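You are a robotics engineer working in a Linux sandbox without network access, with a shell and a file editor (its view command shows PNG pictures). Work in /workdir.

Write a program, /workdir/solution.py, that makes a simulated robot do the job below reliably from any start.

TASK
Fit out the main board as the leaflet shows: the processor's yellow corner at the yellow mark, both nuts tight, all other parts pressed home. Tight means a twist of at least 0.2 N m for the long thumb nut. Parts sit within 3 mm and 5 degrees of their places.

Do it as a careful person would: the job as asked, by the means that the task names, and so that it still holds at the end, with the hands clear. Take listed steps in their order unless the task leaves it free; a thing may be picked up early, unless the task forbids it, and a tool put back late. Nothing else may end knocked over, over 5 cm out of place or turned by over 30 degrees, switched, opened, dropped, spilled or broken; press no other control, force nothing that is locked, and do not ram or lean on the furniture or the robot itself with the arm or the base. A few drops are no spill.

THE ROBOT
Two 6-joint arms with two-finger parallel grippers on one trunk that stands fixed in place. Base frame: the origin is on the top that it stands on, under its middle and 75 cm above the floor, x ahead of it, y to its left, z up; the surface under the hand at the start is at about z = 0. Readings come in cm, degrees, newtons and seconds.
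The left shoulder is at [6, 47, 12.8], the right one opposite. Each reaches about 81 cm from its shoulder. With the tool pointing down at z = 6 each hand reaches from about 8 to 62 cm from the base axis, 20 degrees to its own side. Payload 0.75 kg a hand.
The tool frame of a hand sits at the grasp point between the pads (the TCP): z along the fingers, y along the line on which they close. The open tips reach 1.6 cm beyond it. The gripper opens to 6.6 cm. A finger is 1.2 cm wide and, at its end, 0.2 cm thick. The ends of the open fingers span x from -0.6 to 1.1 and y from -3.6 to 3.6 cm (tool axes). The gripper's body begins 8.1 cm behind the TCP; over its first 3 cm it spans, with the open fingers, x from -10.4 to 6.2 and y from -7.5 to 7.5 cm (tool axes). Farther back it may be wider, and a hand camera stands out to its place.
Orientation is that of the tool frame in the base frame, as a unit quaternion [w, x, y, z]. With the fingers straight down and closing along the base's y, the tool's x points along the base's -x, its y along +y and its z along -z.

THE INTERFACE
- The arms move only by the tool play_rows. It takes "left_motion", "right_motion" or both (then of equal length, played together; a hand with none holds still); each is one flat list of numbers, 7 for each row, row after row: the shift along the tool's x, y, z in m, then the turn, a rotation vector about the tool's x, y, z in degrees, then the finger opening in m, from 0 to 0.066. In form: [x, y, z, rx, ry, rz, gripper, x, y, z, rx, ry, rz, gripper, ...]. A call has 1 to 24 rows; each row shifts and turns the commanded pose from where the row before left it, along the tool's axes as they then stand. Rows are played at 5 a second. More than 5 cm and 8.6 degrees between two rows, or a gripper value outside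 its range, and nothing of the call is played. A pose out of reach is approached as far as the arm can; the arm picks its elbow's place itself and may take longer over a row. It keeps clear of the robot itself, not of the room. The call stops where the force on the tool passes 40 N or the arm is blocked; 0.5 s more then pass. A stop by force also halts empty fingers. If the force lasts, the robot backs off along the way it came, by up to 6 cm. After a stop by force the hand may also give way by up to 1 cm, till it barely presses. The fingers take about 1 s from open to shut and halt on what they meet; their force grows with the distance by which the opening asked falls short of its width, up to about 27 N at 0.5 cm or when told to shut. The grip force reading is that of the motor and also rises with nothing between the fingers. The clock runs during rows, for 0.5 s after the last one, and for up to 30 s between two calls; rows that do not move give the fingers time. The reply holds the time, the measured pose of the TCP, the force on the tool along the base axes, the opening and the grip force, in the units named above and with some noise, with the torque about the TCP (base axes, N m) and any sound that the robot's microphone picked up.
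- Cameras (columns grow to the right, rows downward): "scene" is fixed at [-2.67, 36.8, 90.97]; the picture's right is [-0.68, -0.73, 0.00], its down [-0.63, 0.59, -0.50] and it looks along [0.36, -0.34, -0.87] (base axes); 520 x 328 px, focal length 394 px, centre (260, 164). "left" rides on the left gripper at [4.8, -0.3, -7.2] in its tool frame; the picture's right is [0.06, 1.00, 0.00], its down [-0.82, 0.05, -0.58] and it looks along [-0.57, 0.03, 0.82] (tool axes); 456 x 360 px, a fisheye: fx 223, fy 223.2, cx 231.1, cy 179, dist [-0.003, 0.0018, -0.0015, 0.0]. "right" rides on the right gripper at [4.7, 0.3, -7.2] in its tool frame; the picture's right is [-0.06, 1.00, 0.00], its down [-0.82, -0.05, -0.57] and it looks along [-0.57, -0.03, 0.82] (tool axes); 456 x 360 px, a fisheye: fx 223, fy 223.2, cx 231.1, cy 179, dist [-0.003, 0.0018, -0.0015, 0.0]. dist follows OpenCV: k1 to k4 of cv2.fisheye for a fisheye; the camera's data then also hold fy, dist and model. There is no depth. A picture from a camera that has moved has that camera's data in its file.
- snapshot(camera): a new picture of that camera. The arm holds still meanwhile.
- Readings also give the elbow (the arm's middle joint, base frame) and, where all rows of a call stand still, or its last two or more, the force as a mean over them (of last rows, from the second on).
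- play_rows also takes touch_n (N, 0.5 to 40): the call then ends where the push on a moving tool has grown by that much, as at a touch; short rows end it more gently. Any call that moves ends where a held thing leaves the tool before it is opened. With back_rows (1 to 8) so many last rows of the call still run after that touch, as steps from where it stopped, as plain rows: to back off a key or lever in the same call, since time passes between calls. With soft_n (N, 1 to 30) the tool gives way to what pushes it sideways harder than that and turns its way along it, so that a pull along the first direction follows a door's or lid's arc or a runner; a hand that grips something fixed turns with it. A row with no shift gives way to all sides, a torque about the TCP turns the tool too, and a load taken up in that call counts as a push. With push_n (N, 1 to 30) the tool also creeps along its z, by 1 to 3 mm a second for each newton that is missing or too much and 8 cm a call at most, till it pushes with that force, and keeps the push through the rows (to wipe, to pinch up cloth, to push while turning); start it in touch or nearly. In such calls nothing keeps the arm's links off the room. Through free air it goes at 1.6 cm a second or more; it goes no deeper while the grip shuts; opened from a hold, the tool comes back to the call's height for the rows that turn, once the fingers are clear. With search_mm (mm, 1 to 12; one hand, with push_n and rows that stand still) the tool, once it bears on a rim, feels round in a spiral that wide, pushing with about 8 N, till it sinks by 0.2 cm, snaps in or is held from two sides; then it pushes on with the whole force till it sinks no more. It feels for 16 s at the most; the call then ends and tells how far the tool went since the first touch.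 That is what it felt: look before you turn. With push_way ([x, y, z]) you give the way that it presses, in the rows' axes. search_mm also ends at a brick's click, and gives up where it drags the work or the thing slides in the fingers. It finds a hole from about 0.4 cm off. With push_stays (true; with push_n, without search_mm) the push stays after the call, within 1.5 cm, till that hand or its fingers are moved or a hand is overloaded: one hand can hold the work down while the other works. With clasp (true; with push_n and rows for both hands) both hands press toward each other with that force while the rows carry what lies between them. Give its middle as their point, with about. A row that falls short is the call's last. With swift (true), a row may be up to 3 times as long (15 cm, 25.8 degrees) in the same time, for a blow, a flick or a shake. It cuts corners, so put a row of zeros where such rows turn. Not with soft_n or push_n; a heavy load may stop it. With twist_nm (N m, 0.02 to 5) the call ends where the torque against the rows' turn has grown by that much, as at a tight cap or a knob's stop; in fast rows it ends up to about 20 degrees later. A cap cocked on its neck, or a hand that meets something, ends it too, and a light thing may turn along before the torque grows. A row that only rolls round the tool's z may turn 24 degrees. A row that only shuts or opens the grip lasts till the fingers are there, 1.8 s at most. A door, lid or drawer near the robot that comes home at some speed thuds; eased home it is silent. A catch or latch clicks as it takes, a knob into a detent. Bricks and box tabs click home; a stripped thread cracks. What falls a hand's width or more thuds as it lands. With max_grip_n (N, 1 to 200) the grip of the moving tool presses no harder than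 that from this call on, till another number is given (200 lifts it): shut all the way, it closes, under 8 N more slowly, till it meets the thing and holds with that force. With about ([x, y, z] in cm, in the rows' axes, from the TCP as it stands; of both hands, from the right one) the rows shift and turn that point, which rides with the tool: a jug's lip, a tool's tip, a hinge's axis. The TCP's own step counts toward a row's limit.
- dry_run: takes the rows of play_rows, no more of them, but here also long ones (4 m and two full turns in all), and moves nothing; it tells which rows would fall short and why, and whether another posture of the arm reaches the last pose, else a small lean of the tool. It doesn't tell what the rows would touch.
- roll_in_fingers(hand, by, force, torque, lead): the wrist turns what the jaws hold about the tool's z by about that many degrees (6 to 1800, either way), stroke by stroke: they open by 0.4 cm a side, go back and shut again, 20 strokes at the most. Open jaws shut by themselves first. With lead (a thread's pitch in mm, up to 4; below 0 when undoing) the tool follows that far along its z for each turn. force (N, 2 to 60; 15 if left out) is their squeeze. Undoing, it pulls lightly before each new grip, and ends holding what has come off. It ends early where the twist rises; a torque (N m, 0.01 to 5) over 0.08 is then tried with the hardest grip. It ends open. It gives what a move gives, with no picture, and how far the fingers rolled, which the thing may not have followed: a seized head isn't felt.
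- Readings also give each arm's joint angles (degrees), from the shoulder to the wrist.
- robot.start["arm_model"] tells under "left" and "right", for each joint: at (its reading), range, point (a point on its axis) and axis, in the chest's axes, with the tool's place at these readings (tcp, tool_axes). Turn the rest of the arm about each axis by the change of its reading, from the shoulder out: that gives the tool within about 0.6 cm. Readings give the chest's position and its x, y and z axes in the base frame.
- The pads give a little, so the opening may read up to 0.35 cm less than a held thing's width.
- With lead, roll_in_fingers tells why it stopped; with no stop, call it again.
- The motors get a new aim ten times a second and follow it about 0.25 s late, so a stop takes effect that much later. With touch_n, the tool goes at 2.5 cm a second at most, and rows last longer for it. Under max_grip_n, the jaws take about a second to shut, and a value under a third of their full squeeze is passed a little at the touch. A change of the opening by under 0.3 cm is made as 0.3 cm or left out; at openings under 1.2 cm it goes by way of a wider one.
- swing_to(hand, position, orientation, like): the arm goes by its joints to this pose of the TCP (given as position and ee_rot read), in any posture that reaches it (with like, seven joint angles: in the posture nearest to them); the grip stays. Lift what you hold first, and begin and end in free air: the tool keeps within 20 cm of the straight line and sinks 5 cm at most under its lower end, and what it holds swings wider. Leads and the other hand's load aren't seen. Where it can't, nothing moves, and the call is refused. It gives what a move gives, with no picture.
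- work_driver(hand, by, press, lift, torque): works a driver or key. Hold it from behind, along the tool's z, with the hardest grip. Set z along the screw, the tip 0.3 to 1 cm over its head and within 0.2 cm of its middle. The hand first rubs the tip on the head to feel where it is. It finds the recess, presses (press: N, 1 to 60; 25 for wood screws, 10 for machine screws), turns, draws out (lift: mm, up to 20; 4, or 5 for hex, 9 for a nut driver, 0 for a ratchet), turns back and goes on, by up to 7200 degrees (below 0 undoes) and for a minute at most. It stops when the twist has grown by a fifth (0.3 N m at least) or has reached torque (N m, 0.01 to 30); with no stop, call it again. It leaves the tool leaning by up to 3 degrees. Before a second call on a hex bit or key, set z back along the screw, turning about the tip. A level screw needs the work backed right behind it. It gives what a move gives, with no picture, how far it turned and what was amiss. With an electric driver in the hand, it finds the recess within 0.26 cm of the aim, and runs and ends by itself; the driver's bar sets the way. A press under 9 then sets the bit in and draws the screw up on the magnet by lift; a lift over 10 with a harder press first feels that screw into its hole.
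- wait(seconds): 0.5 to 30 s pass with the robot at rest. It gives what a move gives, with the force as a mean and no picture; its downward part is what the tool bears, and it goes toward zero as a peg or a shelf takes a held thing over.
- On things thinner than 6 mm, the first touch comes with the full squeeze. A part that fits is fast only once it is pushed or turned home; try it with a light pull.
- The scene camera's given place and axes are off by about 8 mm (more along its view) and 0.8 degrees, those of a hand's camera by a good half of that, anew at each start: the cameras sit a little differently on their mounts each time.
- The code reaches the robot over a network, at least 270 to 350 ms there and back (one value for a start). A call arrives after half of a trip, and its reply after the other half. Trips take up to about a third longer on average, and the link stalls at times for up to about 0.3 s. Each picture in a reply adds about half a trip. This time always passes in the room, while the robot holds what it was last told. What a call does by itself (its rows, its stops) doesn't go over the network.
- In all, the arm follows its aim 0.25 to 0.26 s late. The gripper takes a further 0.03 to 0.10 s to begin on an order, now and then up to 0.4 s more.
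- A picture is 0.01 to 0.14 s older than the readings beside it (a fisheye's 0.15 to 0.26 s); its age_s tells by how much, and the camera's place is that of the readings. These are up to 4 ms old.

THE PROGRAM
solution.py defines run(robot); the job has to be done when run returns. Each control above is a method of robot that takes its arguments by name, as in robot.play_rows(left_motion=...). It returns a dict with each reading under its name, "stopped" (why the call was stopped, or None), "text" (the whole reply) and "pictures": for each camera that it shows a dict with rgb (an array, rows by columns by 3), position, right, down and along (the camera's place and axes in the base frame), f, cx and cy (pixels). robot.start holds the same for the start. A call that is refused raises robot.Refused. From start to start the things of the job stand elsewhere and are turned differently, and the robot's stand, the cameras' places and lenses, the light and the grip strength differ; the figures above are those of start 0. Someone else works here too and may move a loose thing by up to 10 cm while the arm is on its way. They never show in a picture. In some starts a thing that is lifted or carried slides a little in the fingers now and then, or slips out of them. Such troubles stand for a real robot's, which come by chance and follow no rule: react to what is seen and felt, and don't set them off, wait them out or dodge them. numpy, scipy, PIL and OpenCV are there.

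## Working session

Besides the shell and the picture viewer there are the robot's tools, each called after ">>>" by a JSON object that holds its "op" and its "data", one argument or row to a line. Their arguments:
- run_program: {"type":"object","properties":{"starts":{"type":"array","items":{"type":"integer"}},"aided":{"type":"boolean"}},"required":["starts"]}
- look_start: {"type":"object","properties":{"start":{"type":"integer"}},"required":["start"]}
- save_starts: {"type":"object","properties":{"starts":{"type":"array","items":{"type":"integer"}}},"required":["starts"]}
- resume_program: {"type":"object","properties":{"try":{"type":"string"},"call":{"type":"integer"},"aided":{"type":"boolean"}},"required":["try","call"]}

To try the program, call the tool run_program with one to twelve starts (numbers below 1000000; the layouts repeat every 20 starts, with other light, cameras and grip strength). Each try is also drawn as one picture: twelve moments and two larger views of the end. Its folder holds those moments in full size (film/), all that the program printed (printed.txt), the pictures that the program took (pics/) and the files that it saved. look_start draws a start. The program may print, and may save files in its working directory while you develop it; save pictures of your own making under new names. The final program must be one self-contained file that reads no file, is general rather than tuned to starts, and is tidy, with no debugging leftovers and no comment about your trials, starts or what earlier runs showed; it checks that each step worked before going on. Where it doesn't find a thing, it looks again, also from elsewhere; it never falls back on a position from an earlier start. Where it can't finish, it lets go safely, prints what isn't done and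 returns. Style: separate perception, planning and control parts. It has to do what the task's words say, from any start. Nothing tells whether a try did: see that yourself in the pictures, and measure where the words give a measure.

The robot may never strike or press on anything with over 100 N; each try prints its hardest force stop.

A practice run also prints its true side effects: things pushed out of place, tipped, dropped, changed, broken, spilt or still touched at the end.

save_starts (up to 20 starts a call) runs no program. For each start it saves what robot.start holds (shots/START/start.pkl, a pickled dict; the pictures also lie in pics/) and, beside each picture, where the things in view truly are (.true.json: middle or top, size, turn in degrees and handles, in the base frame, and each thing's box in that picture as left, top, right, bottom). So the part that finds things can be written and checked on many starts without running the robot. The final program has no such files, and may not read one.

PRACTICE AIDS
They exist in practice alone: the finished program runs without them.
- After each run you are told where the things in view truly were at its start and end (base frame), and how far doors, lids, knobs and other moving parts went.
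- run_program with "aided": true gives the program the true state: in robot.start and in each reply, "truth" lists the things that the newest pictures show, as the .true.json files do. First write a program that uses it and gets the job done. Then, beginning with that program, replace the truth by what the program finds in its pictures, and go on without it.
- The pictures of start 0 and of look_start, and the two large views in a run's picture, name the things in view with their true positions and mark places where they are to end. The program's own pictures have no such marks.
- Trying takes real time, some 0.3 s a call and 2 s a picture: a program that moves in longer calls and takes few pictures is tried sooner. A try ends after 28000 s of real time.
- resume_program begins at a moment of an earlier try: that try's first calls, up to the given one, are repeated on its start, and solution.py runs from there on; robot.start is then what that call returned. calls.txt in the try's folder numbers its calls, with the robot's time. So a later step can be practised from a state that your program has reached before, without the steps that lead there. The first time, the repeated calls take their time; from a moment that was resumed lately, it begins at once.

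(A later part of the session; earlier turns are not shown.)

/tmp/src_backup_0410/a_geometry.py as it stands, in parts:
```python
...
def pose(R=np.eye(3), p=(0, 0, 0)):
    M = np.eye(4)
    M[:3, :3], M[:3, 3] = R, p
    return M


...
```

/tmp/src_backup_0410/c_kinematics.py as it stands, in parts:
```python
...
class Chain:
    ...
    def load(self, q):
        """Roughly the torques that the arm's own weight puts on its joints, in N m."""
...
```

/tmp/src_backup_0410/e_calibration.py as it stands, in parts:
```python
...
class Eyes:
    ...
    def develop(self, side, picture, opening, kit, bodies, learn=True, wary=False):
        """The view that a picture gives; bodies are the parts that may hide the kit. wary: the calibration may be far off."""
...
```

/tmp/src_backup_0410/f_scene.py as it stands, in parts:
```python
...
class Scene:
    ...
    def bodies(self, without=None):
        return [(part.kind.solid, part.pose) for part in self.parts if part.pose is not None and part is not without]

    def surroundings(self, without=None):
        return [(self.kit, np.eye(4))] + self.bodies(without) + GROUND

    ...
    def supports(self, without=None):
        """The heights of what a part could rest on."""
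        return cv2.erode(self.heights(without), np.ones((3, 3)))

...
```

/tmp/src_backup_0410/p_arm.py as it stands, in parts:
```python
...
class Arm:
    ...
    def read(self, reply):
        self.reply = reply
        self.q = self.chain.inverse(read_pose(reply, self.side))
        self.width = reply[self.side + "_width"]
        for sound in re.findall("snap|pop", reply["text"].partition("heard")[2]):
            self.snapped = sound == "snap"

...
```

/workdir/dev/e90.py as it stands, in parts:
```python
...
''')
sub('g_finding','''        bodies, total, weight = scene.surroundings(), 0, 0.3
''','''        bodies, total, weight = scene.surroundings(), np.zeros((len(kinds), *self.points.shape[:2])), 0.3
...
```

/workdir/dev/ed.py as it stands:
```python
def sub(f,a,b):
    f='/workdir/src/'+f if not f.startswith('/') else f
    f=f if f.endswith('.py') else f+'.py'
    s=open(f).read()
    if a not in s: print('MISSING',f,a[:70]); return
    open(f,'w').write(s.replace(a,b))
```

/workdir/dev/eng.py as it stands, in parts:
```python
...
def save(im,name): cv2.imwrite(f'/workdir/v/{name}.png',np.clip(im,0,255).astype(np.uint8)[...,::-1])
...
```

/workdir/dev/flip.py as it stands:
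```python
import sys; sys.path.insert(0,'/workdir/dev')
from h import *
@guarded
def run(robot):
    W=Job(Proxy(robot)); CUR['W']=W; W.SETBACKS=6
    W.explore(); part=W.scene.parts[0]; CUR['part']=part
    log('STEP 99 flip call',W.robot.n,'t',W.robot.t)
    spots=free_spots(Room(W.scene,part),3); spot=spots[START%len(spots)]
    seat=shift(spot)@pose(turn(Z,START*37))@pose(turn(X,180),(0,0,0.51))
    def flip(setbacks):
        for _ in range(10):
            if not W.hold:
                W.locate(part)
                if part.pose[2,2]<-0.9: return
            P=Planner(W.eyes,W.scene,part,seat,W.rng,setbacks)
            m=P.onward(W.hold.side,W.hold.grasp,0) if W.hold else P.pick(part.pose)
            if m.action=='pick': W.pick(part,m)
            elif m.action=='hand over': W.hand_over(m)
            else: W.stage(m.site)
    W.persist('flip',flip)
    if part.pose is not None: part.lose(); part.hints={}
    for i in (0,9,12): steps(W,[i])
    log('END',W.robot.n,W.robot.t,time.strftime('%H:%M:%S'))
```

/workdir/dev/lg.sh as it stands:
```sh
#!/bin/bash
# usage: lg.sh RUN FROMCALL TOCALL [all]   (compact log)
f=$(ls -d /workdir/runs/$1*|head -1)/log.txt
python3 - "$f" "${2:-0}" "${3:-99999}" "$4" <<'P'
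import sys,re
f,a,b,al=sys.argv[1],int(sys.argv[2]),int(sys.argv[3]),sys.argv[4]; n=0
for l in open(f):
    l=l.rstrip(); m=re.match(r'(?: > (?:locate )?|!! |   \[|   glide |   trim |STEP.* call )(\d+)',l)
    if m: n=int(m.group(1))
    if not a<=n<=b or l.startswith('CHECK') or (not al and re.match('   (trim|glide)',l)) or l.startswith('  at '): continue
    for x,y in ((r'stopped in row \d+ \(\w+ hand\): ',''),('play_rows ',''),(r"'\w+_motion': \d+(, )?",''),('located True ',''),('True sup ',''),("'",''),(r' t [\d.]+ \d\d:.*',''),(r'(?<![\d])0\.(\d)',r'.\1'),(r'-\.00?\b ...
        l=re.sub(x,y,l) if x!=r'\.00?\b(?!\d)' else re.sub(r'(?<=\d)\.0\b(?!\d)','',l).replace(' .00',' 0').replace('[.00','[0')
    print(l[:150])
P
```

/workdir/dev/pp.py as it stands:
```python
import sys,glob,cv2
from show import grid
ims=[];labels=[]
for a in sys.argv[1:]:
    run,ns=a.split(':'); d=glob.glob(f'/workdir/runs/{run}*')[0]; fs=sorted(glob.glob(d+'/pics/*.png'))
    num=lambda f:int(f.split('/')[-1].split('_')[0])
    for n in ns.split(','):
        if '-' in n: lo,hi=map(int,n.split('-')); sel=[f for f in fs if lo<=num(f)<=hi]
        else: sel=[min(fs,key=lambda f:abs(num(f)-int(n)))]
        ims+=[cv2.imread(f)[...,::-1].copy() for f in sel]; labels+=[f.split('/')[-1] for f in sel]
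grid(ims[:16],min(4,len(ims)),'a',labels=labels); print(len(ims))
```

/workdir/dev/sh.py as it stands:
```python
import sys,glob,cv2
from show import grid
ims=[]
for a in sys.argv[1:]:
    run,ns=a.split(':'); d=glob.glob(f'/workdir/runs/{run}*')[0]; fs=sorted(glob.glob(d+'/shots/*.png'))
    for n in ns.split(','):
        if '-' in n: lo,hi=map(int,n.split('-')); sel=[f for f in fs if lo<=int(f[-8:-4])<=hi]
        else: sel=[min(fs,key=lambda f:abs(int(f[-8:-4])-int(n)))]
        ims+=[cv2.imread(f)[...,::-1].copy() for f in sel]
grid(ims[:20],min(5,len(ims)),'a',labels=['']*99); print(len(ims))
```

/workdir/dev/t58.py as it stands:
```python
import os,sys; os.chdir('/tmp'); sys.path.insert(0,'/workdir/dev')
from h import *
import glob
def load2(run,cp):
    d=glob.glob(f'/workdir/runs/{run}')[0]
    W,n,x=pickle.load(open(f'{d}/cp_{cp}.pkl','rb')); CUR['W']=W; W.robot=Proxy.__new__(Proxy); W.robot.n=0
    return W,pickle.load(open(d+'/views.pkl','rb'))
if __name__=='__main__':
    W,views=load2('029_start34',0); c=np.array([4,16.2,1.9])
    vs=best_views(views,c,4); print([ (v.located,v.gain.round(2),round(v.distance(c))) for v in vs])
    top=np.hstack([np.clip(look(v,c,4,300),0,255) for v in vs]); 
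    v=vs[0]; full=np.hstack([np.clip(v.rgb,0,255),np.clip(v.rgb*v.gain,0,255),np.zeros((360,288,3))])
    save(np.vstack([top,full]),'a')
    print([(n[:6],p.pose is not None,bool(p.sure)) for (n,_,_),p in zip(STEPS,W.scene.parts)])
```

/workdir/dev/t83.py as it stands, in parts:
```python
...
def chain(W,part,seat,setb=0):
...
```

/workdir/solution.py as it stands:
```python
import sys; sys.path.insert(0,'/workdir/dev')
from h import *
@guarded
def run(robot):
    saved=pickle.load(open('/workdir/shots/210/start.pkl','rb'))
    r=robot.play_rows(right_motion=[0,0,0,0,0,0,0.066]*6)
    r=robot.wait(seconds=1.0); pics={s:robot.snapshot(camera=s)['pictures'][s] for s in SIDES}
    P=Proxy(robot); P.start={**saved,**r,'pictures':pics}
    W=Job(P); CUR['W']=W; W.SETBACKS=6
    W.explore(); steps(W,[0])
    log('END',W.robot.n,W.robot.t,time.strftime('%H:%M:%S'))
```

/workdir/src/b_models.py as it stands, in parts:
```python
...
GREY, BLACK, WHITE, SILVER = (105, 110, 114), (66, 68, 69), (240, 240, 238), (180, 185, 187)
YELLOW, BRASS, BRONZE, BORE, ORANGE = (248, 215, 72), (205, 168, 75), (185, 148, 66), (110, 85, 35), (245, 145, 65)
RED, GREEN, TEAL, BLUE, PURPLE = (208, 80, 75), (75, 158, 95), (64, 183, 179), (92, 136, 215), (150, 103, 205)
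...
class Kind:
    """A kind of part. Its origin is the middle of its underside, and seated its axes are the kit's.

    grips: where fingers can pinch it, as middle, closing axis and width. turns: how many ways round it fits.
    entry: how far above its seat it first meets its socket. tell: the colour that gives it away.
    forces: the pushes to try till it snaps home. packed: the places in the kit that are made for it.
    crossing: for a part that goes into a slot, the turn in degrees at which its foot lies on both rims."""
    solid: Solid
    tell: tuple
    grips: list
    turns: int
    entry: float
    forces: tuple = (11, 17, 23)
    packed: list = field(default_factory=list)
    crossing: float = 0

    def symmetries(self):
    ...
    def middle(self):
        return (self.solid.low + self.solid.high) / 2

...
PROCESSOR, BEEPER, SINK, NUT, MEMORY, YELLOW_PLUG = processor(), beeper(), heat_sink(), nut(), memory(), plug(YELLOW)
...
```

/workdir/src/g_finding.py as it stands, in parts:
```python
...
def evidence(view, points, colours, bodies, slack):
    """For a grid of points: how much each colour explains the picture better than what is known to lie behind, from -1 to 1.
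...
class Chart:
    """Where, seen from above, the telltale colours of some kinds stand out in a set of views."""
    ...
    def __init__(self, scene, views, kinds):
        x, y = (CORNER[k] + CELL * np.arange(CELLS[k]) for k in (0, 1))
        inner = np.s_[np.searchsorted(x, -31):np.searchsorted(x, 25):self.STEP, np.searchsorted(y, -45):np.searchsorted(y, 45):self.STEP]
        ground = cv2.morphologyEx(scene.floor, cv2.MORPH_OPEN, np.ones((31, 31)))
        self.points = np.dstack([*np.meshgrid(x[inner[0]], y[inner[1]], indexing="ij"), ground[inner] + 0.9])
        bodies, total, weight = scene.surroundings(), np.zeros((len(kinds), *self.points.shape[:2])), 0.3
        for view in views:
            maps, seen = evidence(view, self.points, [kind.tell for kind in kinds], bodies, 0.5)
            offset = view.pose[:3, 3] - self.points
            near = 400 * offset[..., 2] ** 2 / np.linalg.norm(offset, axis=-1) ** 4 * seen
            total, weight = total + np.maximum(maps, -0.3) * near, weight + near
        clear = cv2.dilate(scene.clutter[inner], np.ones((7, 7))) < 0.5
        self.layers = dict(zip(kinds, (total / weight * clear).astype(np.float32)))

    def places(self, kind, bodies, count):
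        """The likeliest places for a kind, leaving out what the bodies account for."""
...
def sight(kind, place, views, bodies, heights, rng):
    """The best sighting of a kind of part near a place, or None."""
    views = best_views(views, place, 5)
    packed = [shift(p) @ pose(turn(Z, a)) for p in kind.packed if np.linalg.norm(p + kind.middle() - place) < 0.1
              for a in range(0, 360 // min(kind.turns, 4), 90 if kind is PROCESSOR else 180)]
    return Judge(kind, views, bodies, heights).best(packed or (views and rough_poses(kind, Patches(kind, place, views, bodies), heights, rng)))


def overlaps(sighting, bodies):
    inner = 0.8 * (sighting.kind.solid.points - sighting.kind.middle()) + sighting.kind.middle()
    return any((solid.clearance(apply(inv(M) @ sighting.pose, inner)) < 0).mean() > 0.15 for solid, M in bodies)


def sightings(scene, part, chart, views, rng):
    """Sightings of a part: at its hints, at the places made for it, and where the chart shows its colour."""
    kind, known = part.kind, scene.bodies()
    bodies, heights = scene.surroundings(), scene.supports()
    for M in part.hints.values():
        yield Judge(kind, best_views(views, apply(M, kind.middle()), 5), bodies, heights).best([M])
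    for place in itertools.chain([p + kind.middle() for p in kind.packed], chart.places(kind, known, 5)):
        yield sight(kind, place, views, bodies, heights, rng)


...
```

```bash
cd /workdir/dev; bash lg.sh 037_start210 40 300 | head -130
```

```text
STEP 0 processor call 42
 > locate 42 [ -.302 -15.947 1.005]
 find 2 views (array([ -.22, -15.9 , 1.04]), array([ 0., -0., -1.]), np.False_, T[.08 -.10 -.06] yaw 90/180 tilt 180/180)
 find 4 views (array([ -.23, -15.93, 1. ]), array([-0. , -.02, -1. ]), np.False_, T[.07 -.13 -.10] yaw 90/-0 tilt 180/179)
 > 51 pick r w3.8 t1 c11.9
 > 51 shove r w.0 t0 c17.8 @-5.2,-15.9 up[0, 0, -1]
 confirm ok [.01 0 0 | 0 .2 .1] T[.07 -.14 -.10] yaw 90/-0 tilt 180/179
!! 59 processor: the fingers did not meet as they should
 > locate 60 [ -.229 -15.939 1.001]
 BOARD moved [-.11 -.03 0 | .0 .0 0]
 BOARD moved [.15 .15 0 | .0 .0 -.4]
 find 2 views (array([ -.16, -15.88, .98]), array([-0. , .02, -1. ]), np.False_, T[.14 -.08 -.12] yaw 90/-89 tilt 180/179)
 BOARD moved [-.07 -.14 0 | .0 .0 .4]
 find 4 views (array([ -.18, -15.85, 1. ]), array([ .02, -.02, -1. ]), np.False_, T[.12 -.05 -.10] yaw 90/-180 tilt 180/179)
 > 68 pick r w3.8 t1 c13.3
 > 68 shove r w.0 t0 c18.4 @-5.2,-15.8 up[.0, 0, -1]
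 confirm ok [-.02 0 .01 | .1 .1 .1] T[.10 -.05 -.09] yaw 90/-179 tilt 180/179
!! 75 processor: the fingers did not meet as they should
 > locate 76 [ -.203 -15.85 1.014]
 BOARD moved [-.14 -.01 0 | .0 .0 .2]
 find 2 views (array([ .19, -15.02, 1.02]), array([-.01, -0. , -1. ]), np.False_, T[.09 -.02 -.08] yaw 88/-2 tilt 180/180)
 find 4 views (array([ .2 , -15.02, 1.03]), array([ 0., 0., -1.]), np.False_, T[.10 -.02 -.07] yaw 88/178 tilt 180/180)
 > 85 pick r w3.8 t15 c12.7
 > 85 shove r w.0 t0 c19.7 @-3.3,-15 up[.0, .0, -1]
 BOARD moved [.15 .02 0 | .0 .0 -.1]
 confirm ok [0 0 -.01 | -.2 -.2 -.2] T[-.02 -.03 -.07] yaw 88/178 tilt 180/180
 closed [-.06 -.04 -.07 | -.3 .1 .2] then [.13 .10 -.03 | .3 -.2 -.1]
 held1 True m 1.39 1.56 [.10 -.02 -.07 | .3 -1.7 -.1] w 3.69 T[.02 -.03 -.01] yaw 88/178 tilt 180/178
 > 94 hand l w.5 t54 c10.1
 held1 True m 1.70 [.08 .01 .09 | -.8 1.5 -.3] w 3.69 T[-.01 -.01 .02] yaw -90/-1 tilt 142/142
 closed [.11 .01 .03 | .1 -.1 -.2] then [.09 -.03 .04 | -.3 -.3 .2]
 fingers .90 n 74 [0 .12 .05 | 0 -.1 .0]
 held2 True m 1.26 1.35 [.02 -.03 .16 | -.7 .7 .0] w .42 T[.06 .04 -.09] yaw -90/-1 tilt 142/141
 > 108 hand r w3.8 t45 c6.2
 BOARD moved [.02 .17 0 | .0 .0 -.2]
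 held1 False m .63 1.13 [-.08 .04 .39 | 1.2 -5.4 -.3] w .42 T[-.09 .29 .07] yaw -91/179 tilt 45/45
 closed [.12 -.03 .18 | .3 -.3 .1] then [-.08 .05 -.15 | -.3 .1 0]
 fingers .81 n 80 [-.02 .05 -.05 | .0 .4 .3]
 held2 True m 1.11 1.12 [.07 0 -.12 | .5 1.6 .0] w 3.69 T[.01 -.10 -.02] yaw -90/179 tilt 45/47
 > 123 stage r w3.8 t1 c4.7 @-3.8,-19.5 up[.0, .0, 1]
 held1 True m .63 .76 [-.09 -.05 -.08 | .3 -3.2 0] w 3.69 T[.03 -.11 0] yaw 90/0 tilt 2/3
 confirm False False [0 0 0 | .0 .0 .0] T[.11 -.17 -.02] yaw 90/-0 tilt 0/0
!! 133 processor: is not where it should be
 > locate 133 [ -3.79 -19.374 1.881]
 find 2 views (array([ -3.84, -19.32, 1.66]), array([-.03, -.01, 1. ]), np.True_, T[.06 -.12 -.24] yaw 90/180 tilt 0/2)
 > 137 pick r w3.8 t2 c2.8
 confirm True False [.03 .03 .06 | 2.1 -.6 -.2] T[.08 -.10 -.18] yaw 90/179 tilt 0/3
 closed [-.03 .03 -.01 | .2 -.2 -.3] then [-.08 -.10 -.15 | -.3 .2 .1]
 held1 True m 1.01 1.07 [-.19 -.05 -.16 | .0 .8 -.2] w 3.69 T[.01 .01 -.19] yaw 89/179 tilt 0/2
 > 145 seat r w3.8 t1 c1.5
 BOARD moved [.06 -.10 0 | .0 .0 .2]
 held1 False m 1.02 1.37 [.07 .09 .22 | .5 1.6 -.3] w 3.69 T[.10 -.15 .26] yaw -90/0 tilt 4/0
 > 148 inspect
 fingers .43 n 128 [.13 .02 -.01 | -.1 .0 .2]
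 held2 True m 1.03 1.12 [.04 -.01 .19 | -.1 3.1 -.6] w 3.69 T[-.06 -.07 -.03] yaw -173/-60 tilt 62/61
 > 152 stage r w3.8 t4 c4.8 @-3.9,-19.7 up[.0, .0, 1]
 BOARD moved [-.10 -.04 0 | .0 .0 -.2]
 held1 True m .95 1.02 [.06 .02 .03 | -.1 -1 .4] w 3.69 T[-.01 -.01 .01] yaw 179/-91 tilt 2/1
 confirm ok [.08 -.01 .04 | 1.1 -.4 -.4] T[.05 .06 -.03] yaw 180/-90 tilt 0/1
 > 163 pick r w3.8 t1 c2.8
 confirm True False [-.01 0 -.01 | .2 .3 0] T[.04 .05 -.04] yaw 180/-90 tilt 0/1
 closed [-.06 .06 .06 | .2 0 0] then [-.08 -.08 -.19 | -.4 .0 .2]
 held1 True m .98 1.01 [-.03 .01 -.08 | 0 -2.1 -.1] w 3.69 T[-.02 0 -.11] yaw -180/-90 tilt 0/3
 > 171 seat r w3.8 t2 c1.1
 [173] the held thing left the tool; SYNC
!! 174 processor: the arm was stopped on its way
 > locate 174 [ 2.092 -5.09 3. ]
 BOARD moved [.09 0 0 | .0 .0 .2]
 find 2 views None
 find 4 views None
 find 22 views None
 find 22 views None
 find 22 views None
 find 22 views None
 find 22 views None
 find 22 views None
 find 22 views None
 find 22 views None
 find 22 views None
!! 220 processor: is not to be found
 > locate 220 [ 2.092 -5.09 3.39 ]
 find 2 views None
 find 4 views None
 find 22 views None
 find 22 views None
 find 22 views None
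 find 22 views None
 find 22 views None
 find 22 views None
 find 22 views None
 find 22 views None
 find 22 views None
!! 266 processor: is not to be found
FAILED processor
END 266 800.1 04:20:43
```

```bash
cd /workdir/dev; python3 sh.py 037_start210:120-175; cp ../v/a.png ../v/b.png; ls ../runs/037_start210/pics/*.png | wc -l; grep -n snapshot ../runs/037_start210/calls.txt | sed -n '60,75p' | tr '\n' ';';  ls ../runs/037_start210/pics/*.png | sed -n '58,75p' | xargs -n1 basename | tr '\n' ' '
```

```text
11
103
155:155 411.1 s snapshot;158:158 416.5 s snapshot;165:165 426.1 s snapshot;166:166 426.7 s snapshot;170:170 440.5 s snapshot;173:173 448.4 s snapshot;180:180 458.4 s snapshot;181:181 459.1 s snapshot;185:185 474.1 s snapshot;191:191 483.1 s snapshot;193:193 486.2 s snapshot;195:195 490.0 s snapshot;197:197 494.9 s snapshot;203:203 504.3 s snapshot;206:206 513.1 s snapshot;209:209 521.9 s snapshot;261_right.png 267_right.png 273_right.png 275_right.png 277_right.png 279_right.png 282_left.png 285_left.png 287_left.png 289_left.png 291_left.png 293_left.png 295_left.png 297_left.png 299_left.png 302_left.png 305_right.png 307_right.png 
```

```bash
cd /workdir/dev; python3 pp.py 037_start210:261-285
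```

```text
8
```

View /workdir/v/b.png

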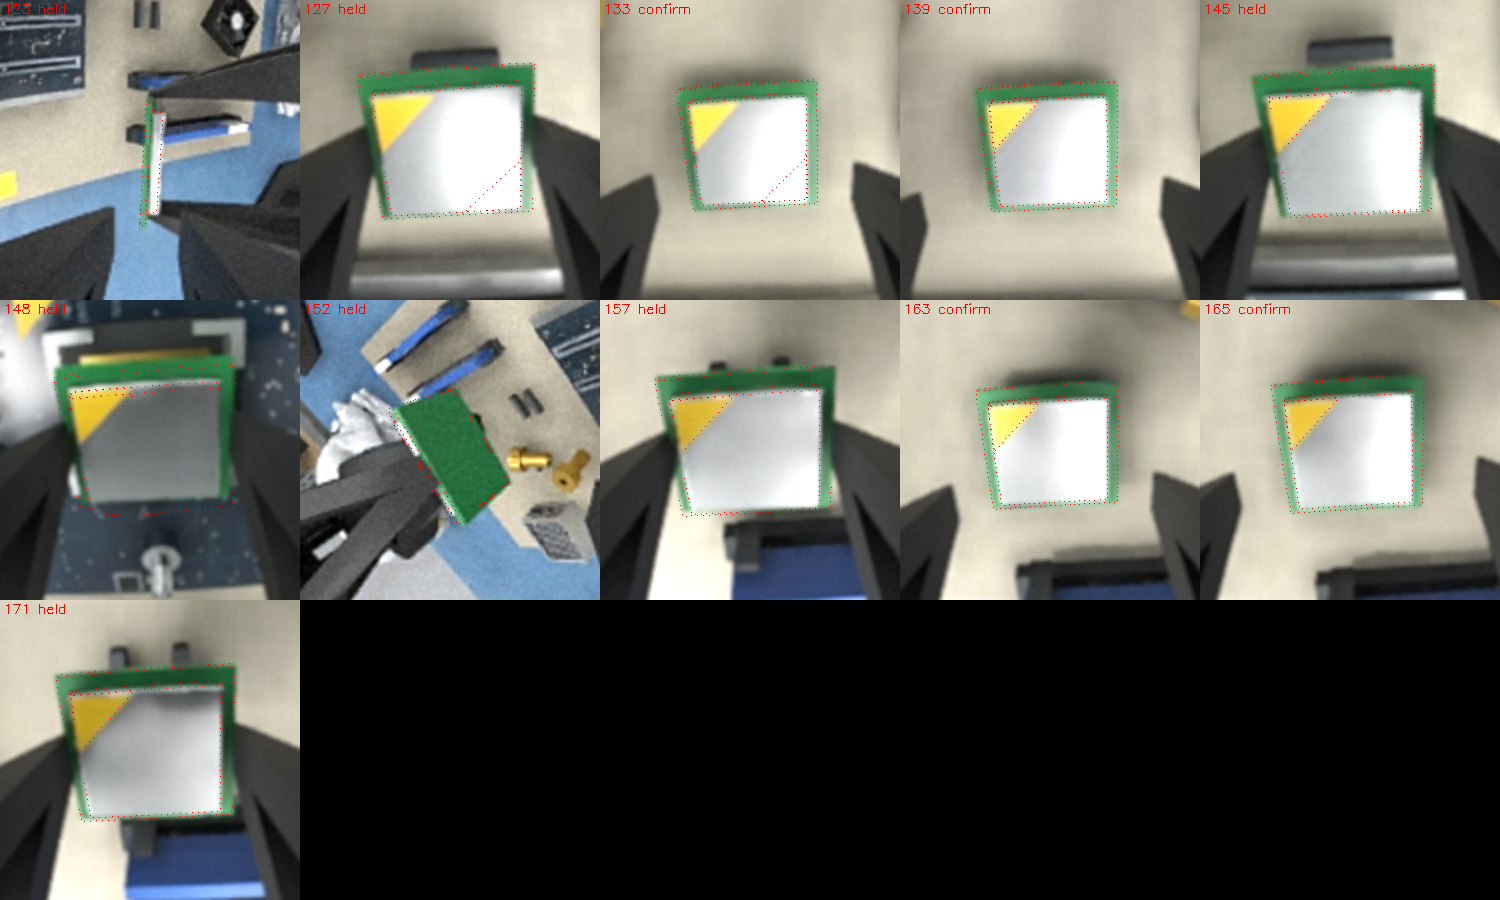

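View /workdir/v/a.png

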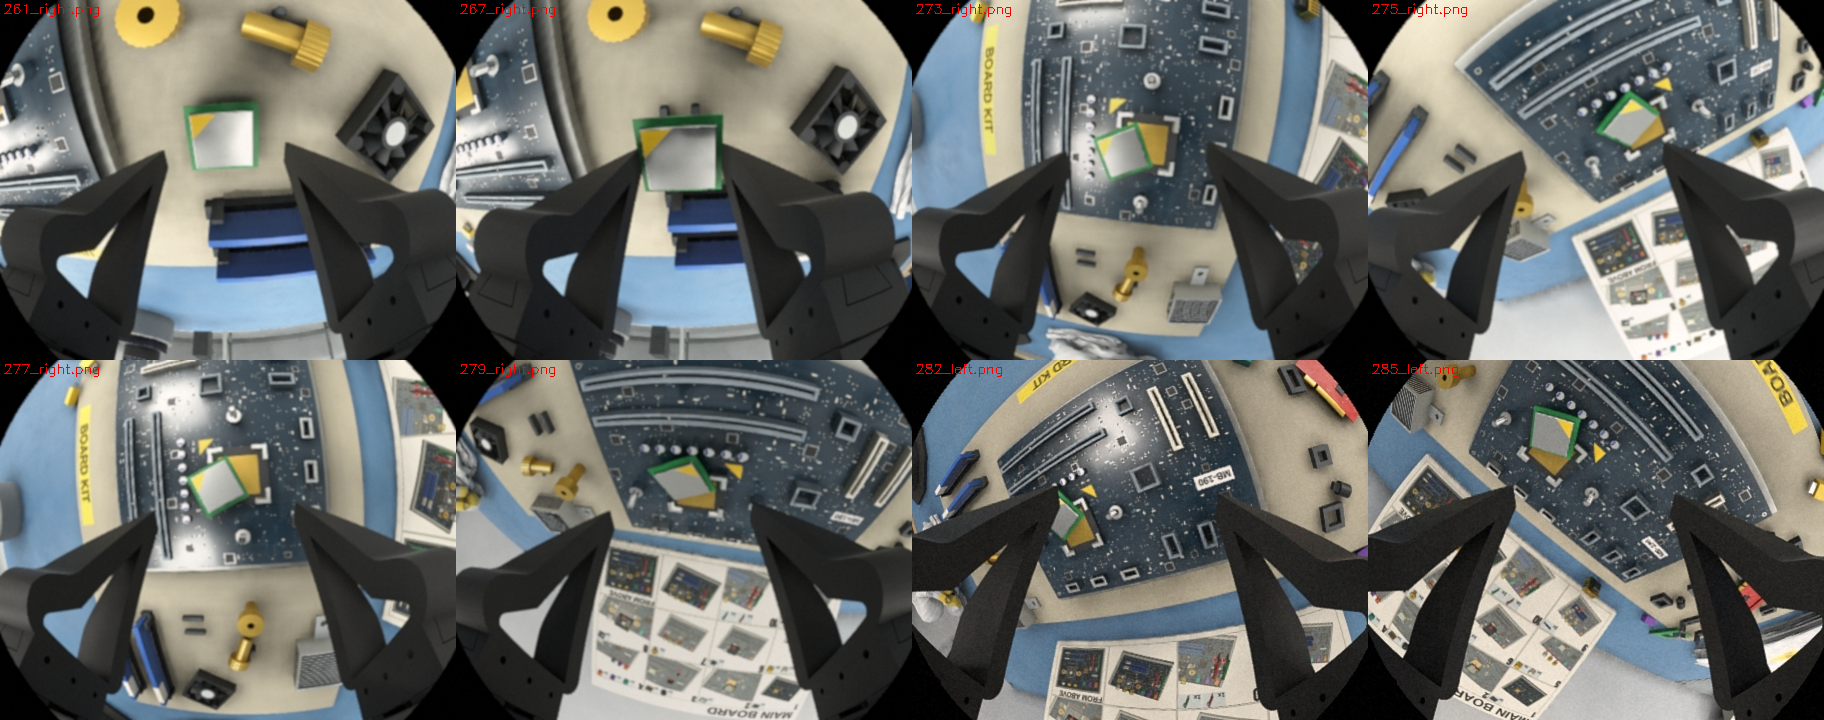

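```bash
cd /workdir/dev; cat > t84.py <<'EOF'
from t58 import *
W,views=load2('037_start210',0); part=W.scene.parts[0]; part.pose=None; S=W.scene; print(len(views))
true=np.array([0.4,-5.3,3.9])
for vs in (views[:2],views[:4],views):
    chart=Chart(S,vs,[PROCESSOR]); print('places',[p.round(1) for p in chart.places(PROCESSOR,S.bodies(),5)])
    for c in [true,true+[1,1,0],np.array([2.09,-5.09,3.39])]:
        f=sight(PROCESSOR,c,vs,S.surroundings(),S.supports(),W.rng)
        print('  ',c,f and (f.middle().round(2),f.pose[2,:3].round(2),round(f.edges,2),round(f.likeness,2),round(f.lead,2),overlaps(f,S.bodies())))
L=chart.layers[PROCESSOR]; save(np.dstack([cv2.resize(np.clip(128+400*L,0,255),None,fx=4,fy=4,interpolation=0)]*3),'a')
EOF
python3 t84.py
```

```text
18
places [array([ -0.6, -13. ,   1.7]), array([ -0.2, -11.8,   3.9]), array([  1.4, -14.6,   1.7]), array([  2.2, -17. ,   1.7])]
   [ 0.4 -5.3  3.9] None
   [ 1.4 -4.3  3.9] None
   [ 2.09 -5.09  3.39] None
places [array([  0.6, -15.8,   1.7]), array([  2.2, -13.4,   1.7]), array([ -0.6, -13.4,   1.7])]
   [ 0.4 -5.3  3.9] None
   [ 1.4 -4.3  3.9] None
   [ 2.09 -5.09  3.39] None
places [array([ -0.6, -15.8,   1.7]), array([  1.8, -16.6,   1.7]), array([  1. , -13.8,   1.7]), array([ -2.2, -13.8,   1.7])]
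   [ 0.4 -5.3  3.9] None
   [ 1.4 -4.3  3.9] None
   [ 2.09 -5.09  3.39] None
```

```bash
cd /workdir/dev; cat ../runs/037_start210/pics/273_right.json | cut -c1-500; cat >> t58.py <<'EOF'
import json
def pics(W,run,lo,hi,width=6.6):
    out=[]
    for f in sorted(glob.glob(f'/workdir/runs/{run}/pics/*.png')):
        n,side=f.split('/')[-1][:-4].split('_')
        if lo<=int(n)<=hi and side!='scene':
            p=json.load(open(f[:-3]+'json')); p['rgb']=cv2.imread(f)[...,::-1].copy()
            out.append(W.eyes.develop(side,p,width,W.scene.kit,W.scene.bodies(),wary=True))
    return out
EOF
sed -i 's/^true=/views=pics(W,"037_start210",273,325); print(len(views),sum(v.located for v in views))\ntrue=/' t84.py; python3 t84.py
```

```text
{"position": [39.68, 2.44, 19.97], "right": [0.9935, 0.1098, -0.0299], "down": [0.1118, -0.8925, 0.4371], "along": [0.0213, -0.4376, -0.8989], "f": 223.0, "cx": 231.1, "cy": 179.0, "fy": 223.2, "dist": [-0.003, 0.0018, -0.0015, 0.0], "model": "fisheye", "age_s": 0.241}
18
24 23
places []
   [ 0.4 -5.3  3.9] (array([ 0.47, -5.28,  3.88]), array([-0.04, -0.06,  1.  ]), np.float64(0.76), np.float64(0.59), np.float64(0.14), False)
   [ 1.4 -4.3  3.9] (array([ 0.47, -5.28,  3.88]), array([-0.04, -0.06,  1.  ]), np.float64(0.77), np.float64(0.59), np.float64(0.16), False)
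   [ 2.09 -5.09  3.39] (array([ 0.47, -5.28,  3.88]), array([-0.05, -0.05,  1.  ]), np.float64(0.74), np.float64(0.59), np.float64(0.13), False)
places []
   [ 0.4 -5.3  3.9] (array([ 0.47, -5.29,  3.89]), array([-0.06, -0.05,  1.  ]), np.float64(0.79), np.float64(0.62), np.float64(0.19), False)
   [ 1.4 -4.3  3.9] (array([ 0.47, -5.29,  3.89]), array([-0.06, -0.05,  1.  ]), np.float64(0.79), np.float64(0.58), np.float64(0.18), False)
   [ 2.09 -5.09  3.39] (array([ 0.47, -5.29,  3.89]), array([-0.06, -0.05,  1.  ]), np.float64(0.79), np.float64(0.58), np.float64(0.18), False)
places []
   [ 0.4 -5.3  3.9] (array([ 0.47, -5.3 ,  3.91]), array([-0.09, -0.06,  0.99]), np.float64(0.84), np.float64(0.64), np.float64(0.21), False)
   [ 1.4 -4.3  3.9] (array([ 0.46, -5.29,  3.9 ]), array([-0.07, -0.05,  1.  ]), np.float64(0.86), np.float64(0.65), np.float64(0.23), False)
   [ 2.09 -5.09  3.39] (array([ 0.47, -5.3 ,  3.91]), array([-0.09, -0.06,  0.99]), np.float64(0.84), np.float64(0.64), np.float64(0.21), False)
```

```bash
cd /workdir/dev; cat > e91.py <<'EOF'
from ed import sub
import re
sub('g_finding','''            maps, seen = evidence(view, self.points, [kind.tell for kind in kinds], bodies, 0.5)
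''','''            maps, seen = evidence(view, self.points, colours, bodies, 0.5)
            maps = np.array([maps[[colours.index(colour) for colour in kind.tells]].max(0) for kind in kinds])
''')
sub('g_finding','''        bodies, total, weight = scene.surroundings(), np.zeros((len(kinds), *self.points.shape[:2])), 0.3
''','''        bodies, colours = scene.surroundings(), sorted({colour for kind in kinds for colour in kind.tells})
        total, weight = np.zeros((len(kinds), *self.points.shape[:2])), 0.3
''')
sub('g_finding','''    """Sightings of a part: at its hints, at the places made for it, and where the chart shows its colour."""''',
'''    """Sightings of a part: at its hints, where it was last, at the places made for it, and where the chart shows its colours."""''')
sub('g_finding','''    for place in itertools.chain([p + kind.middle() for p in kind.packed], chart.places(kind, known, 5)):''',
'''    places = [part.place] * (part.place is not None) + [p + kind.middle() for p in kind.packed]
    for place in itertools.chain(places, chart.places(kind, known, 5)):''')
f='/workdir/src/b_models.py'; s=open(f).read()
s=re.sub(r'(return Kind\(Solid\(pieces(?:, [\d.]+)?\), )(\w+),',r'\1[\2],',s)
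s=s.replace('[GREEN], grips, 1, 0.3','[GREEN, SILVER, YELLOW], grips, 1, 0.3').replace('    tell: tuple','    tells: list').replace('tell: the colour that gives it away','tells: the colours that give it away')
open(f,'w').write(s)
EOF
python3 e91.py; grep -n "return Kind" ../src/b_models.py | cut -c1-90; grep -n "\.tell\b" ../src/* *.py | head; python3 t84.py | grep places
cat > t85.py <<'EOF'
from t58 import *
for d in sorted(glob.glob('/workdir/runs/03[13]_*')):
    r=d.split('/')[-1]
    try: W,views=load2(r,0)
    except Exception as e: continue
    part=W.scene.parts[0]; c=part.middle(); part.pose=None; out=[]
    for tells in ([GREEN],[GREEN,YELLOW],[GREEN,SILVER,YELLOW]):
        PROCESSOR.tells=tells
        P=list(Chart(W.scene,views,[PROCESSOR]).places(PROCESSOR,W.scene.bodies(),8)); dd=[np.linalg.norm((p-c)[:2]) for p in P]
        out.append(next(('%d/%d %.1f'%(k,len(P),x) for k,x in enumerate(dd) if x<2.3),'none/%d'%len(P)))
    print(r,out)
EOF
python3 t85.py
```

```text
139:    return Kind(Solid(pieces), [colour], [((0, 0, 1.55), X, 2.18), ((0, 0, 1.55), Y, 1
144:    return Kind(Solid(pieces), [colour], [((0, 0, 2.0), X, 1.13), ((0, 0, 2.0), Y, 1.7
153:    return Kind(Solid(pieces, 0.2), [colour], grips, 1, 0.6, (12, 18, 24), [(7, y, 1.0
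160:    return Kind(Solid(pieces), [GREEN, SILVER, YELLOW], grips, 1, 0.3, (), [(-3.9, -19
165:    return Kind(Solid(pieces, 0.1), [BLACK], [((0, 0, 1.45), turn(Z, a) @ X, 1.38) for
171:    return Kind(Solid(pieces), [BRONZE], [((0, 0, 1.4), X, 2.4), ((0, 0, 1.04), Z, 2.0
178:    return Kind(Solid(pieces, 0.25), [SILVER], [((0, 0, 1.8), axis, 6.03) for axis in 
183:    return Kind(Solid(pieces), [BRASS], [((0, 0, 3.15), X, 2.4), ((0, 0, 1.5), X, 1.37
188:    return Kind(Solid(pieces, 0.2), [BLACK], [((0, 0, 0.85), X, 5.4)], 4, 0.4, (14, 21
194:    return Kind(Solid(pieces, 0.3), [BLUE], grips, 1, 0.65, (14, 21, 28), [(x, -25, 1.
built_v1.py:1184:            maps, seen = evidence(view, self.points, [kind.tell for kind in kinds], bodies, 0.5)
e91.py:3:sub('g_finding','''            maps, seen = evidence(view, self.points, [kind.tell for kind in kinds], bodies, 0.5)
places [array([ 0.6, -4.6,  4.3]), array([-6.6,  6.6,  3.9]), array([-1.8, -5.4,  3.9]), array([-1.4, -2.6,  3.9]), array([-2.2,  4.2,  3.9])]
places [array([ 1. , -5. ,  4.3]), array([-1.4, -4.2,  3.9]), array([-7. ,  7. ,  3.9]), array([-0.6, -7. ,  3.9]), array([-2.2, -1.8,  3.9])]
places [array([ 1. , -5. ,  4.3]), array([-1.4, -4.2,  3.9]), array([-0.6, -7. ,  3.9]), array([ 0.2, -2.2,  4.3]), array([24.6, 20.6,  0.9])]
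031_start40 ['none/0', '0/1 1.2', '0/8 0.1']
031_start44 ['none/0', '0/1 1.3', '0/8 0.2']
031_start46 ['none/0', '0/1 1.5', '0/2 0.2']
031_start49 ['none/0', '0/1 1.2', '0/8 0.2']
031_start50 ['none/0', '1/2 1.5', '0/8 0.1']
031_start52 ['none/0', '0/1 1.0', '0/8 1.2']
031_start53 ['none/0', '0/1 1.2', '0/8 0.2']
031_start54 ['none/0', 'none/0', '0/8 0.5']
031_start56 ['none/0', 'none/0', '0/8 0.3']
031_start57 ['none/0', '0/1 1.5', '0/5 0.1']
031_start58 ['none/0', '0/1 1.5', '0/7 0.1']
031_start59 ['none/0', '0/1 1.5', '1/5 0.1']
033_start61 ['none/0', '1/2 1.4', '0/8 0.2']
033_start62 ['none/0', 'none/0', '0/7 0.3']
033_start63 ['none/0', '0/1 1.5', '0/8 0.2']
033_start65 ['none/0', '1/3 1.4', '0/5 0.2']
033_start67 ['none/0', '0/1 1.2', '0/8 0.1']
033_start68 ['none/0', '1/2 1.3', '0/8 0.1']
033_start69 ['none/0', 'none/1', '0/6 0.1']
033_start71 ['none/0', 'none/1', '0/8 0.3']
033_start72 ['none/2', 'none/3', '0/8 0.1']
033_start75 ['none/0', '1/2 1.4', '0/3 0.1']
033_start76 ['none/0', 'none/0', '0/8 0.1']
033_start79 ['none/0', '0/1 1.5', '0/3 0.1']
```

```bash
cd /workdir/dev; for d in ../runs/033_start* ../runs/031_start*; do echo -n "$(basename $d) drops $(grep -c 'left the' $d/log.txt) slides: "; awk '/^STEP/{s=$2} /held1 False/{match($0,/\[[^]]*\]/); split(substr($0,RSTART+1,RLENGTH-2),a," "); printf "%s:%.1f,%.1f ", s,a[1],a[3]}' $d/log.txt; echo; done | cut -c1-170
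```

```text
033_start61 drops 0 slides: 7:0.2,-0.3 7:0.3,-0.5 11:-0.1,-0.2 16:0.3,-0.5 
033_start62 drops 2 slides: 3:-0.0,0.4 6:0.3,0.1 6:-0.4,0.2 6:0.1,-0.3 6:0.4,-0.5 6:0.2,-0.1 11:0.1,-0.2 13:-0.0,-0.2 13:-0.1,-0.2 13:-0.1,-0.4 15:0.1,-0.2 
033_start63 drops 0 slides: 2:-0.9,1.3 4:-0.1,0.1 6:-0.4,0.1 8:0.3,-0.0 13:-0.1,0.2 
033_start65 drops 2 slides: 4:0.1,0.3 6:0.3,-0.0 
033_start67 drops 0 slides: 2:-0.1,0.3 4:0.1,-0.2 6:0.5,-0.8 6:0.5,-0.6 8:0.4,-0.6 8:0.3,-0.4 11:0.1,-0.2 15:0.0,-0.2 16:0.0,-0.5 
033_start68 drops 0 slides: 7:0.3,-0.9 11:0.1,-0.3 13:-0.3,0.2 15:0.1,-0.2 16:0.2,0.5 16:0.0,-0.3 
033_start69 drops 0 slides: 3:-0.4,0.2 3:-0.0,0.5 4:-0.2,0.3 5:0.3,-0.5 5:0.1,0.3 14:-0.2,0.1 14:-0.2,0.0 
033_start71 drops 0 slides: 3:-0.0,0.2 6:-0.2,0.2 7:0.1,0.1 8:0.1,-0.3 8:0.1,-0.3 8:0.0,0.2 10:-0.3,0.3 16:0.0,-0.2 
033_start72 drops 0 slides: 6:0.1,0.5 6:0.3,-0.2 7:0.2,0.3 16:-0.0,-0.6 
033_start75 drops 0 slides: 2:-0.1,0.4 7:0.2,-0.3 7:0.2,-0.4 8:0.2,-0.3 8:0.2,-0.5 10:0.2,-0.1 11:-0.2,-0.3 
033_start76 drops 0 slides: 2:0.1,-0.0 3:-0.5,-0.2 3:-0.1,0.2 3:0.1,-0.4 6:0.1,-0.3 6:0.2,0.4 10:0.1,-0.3 14:-0.7,-0.3 16:-0.2,-0.2 
033_start79 drops 0 slides: 3:-0.1,0.5 6:-0.0,-0.1 8:0.2,-0.2 15:0.0,-0.2 16:0.2,-0.2 
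031_start40 drops 0 slides: 0:0.1,-0.2 6:-0.0,0.0 6:-0.2,0.4 7:0.1,-0.2 13:0.2,-0.5 14:0.2,-0.5 
031_start44 drops 1 slides: 6:0.1,-0.7 14:0.0,-0.6 
031_start46 drops 0 slides: 2:-0.0,-0.5 2:0.0,-0.4 2:-0.1,-0.3 6:0.2,-0.3 13:-0.5,0.4 14:0.1,-0.3 15:-0.2,0.3 16:0.2,-0.3 16:0.2,-0.3 
031_start49 drops 2 slides: 3:-0.0,0.1 3:-0.0,0.2 4:-0.0,0.1 14:-0.1,-0.4 16:0.0,-0.8 
031_start50 drops 1 slides: 2:-0.2,0.3 2:-0.3,0.2 4:0.1,-0.9 4:0.2,-0.5 6:-0.0,0.4 8:-0.1,0.2 11:-0.1,0.1 11:0.2,-0.1 13:-0.0,-0.3 16:0.1,-0.2 
031_start52 drops 2 slides: 6:0.2,0.5 6:-0.3,-0.4 6:0.2,0.3 8:-0.0,-0.1 13:0.2,-0.8 14:0.1,-0.5 15:0.1,-0.3 16:0.0,-0.2 16:0.0,-0.2 16:0.0,-0.1 16:-0.0,-0.2 16:-0.0,-0.2 
031_start53 drops 0 slides: 4:0.3,-0.8 6:0.2,0.3 8:-0.0,-0.1 13:0.3,-0.4 13:-0.6,0.3 14:-0.4,0.4 
031_start54 drops 2 slides: 6:0.0,-0.7 11:0.3,-0.1 11:0.2,0.1 14:0.1,-0.2 16:-0.0,-0.3 
031_start56 drops 0 slides: 2:-0.1,-0.2 3:-0.1,0.4 3:-0.4,0.2 4:-0.2,0.5 6:-0.2,-0.1 6:-0.0,-0.4 6:0.2,-0.3 8:0.0,-0.2 11:0.2,0.0 13:-0.1,0.4 14:0.1,0.3 
031_start57 drops 3 slides: 6:0.4,-0.6 8:0.2,-0.4 10:-0.0,-0.2 10:0.0,-0.3 10:0.0,-0.3 16:0.2,-0.3 
031_start58 drops 1 slides: 4:-0.2,0.3 10:-0.1,-0.8 
031_start59 drops 1 slides: 2:-0.1,-0.3 6:-0.1,-0.2 7:0.0,-0.1 8:0.0,-0.3 15:-0.0,-0.3 16:0.0,-0.3 16:0.0,-0.3 16:0.2,-0.1 16:0.1,-0.1 16:0.1,0.1 16:-0.1,-0.2 16:-0.1,-0.
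```

```bash
cd /workdir/dev; cp flip.py ../solution.py
```

```text
(no output)
```

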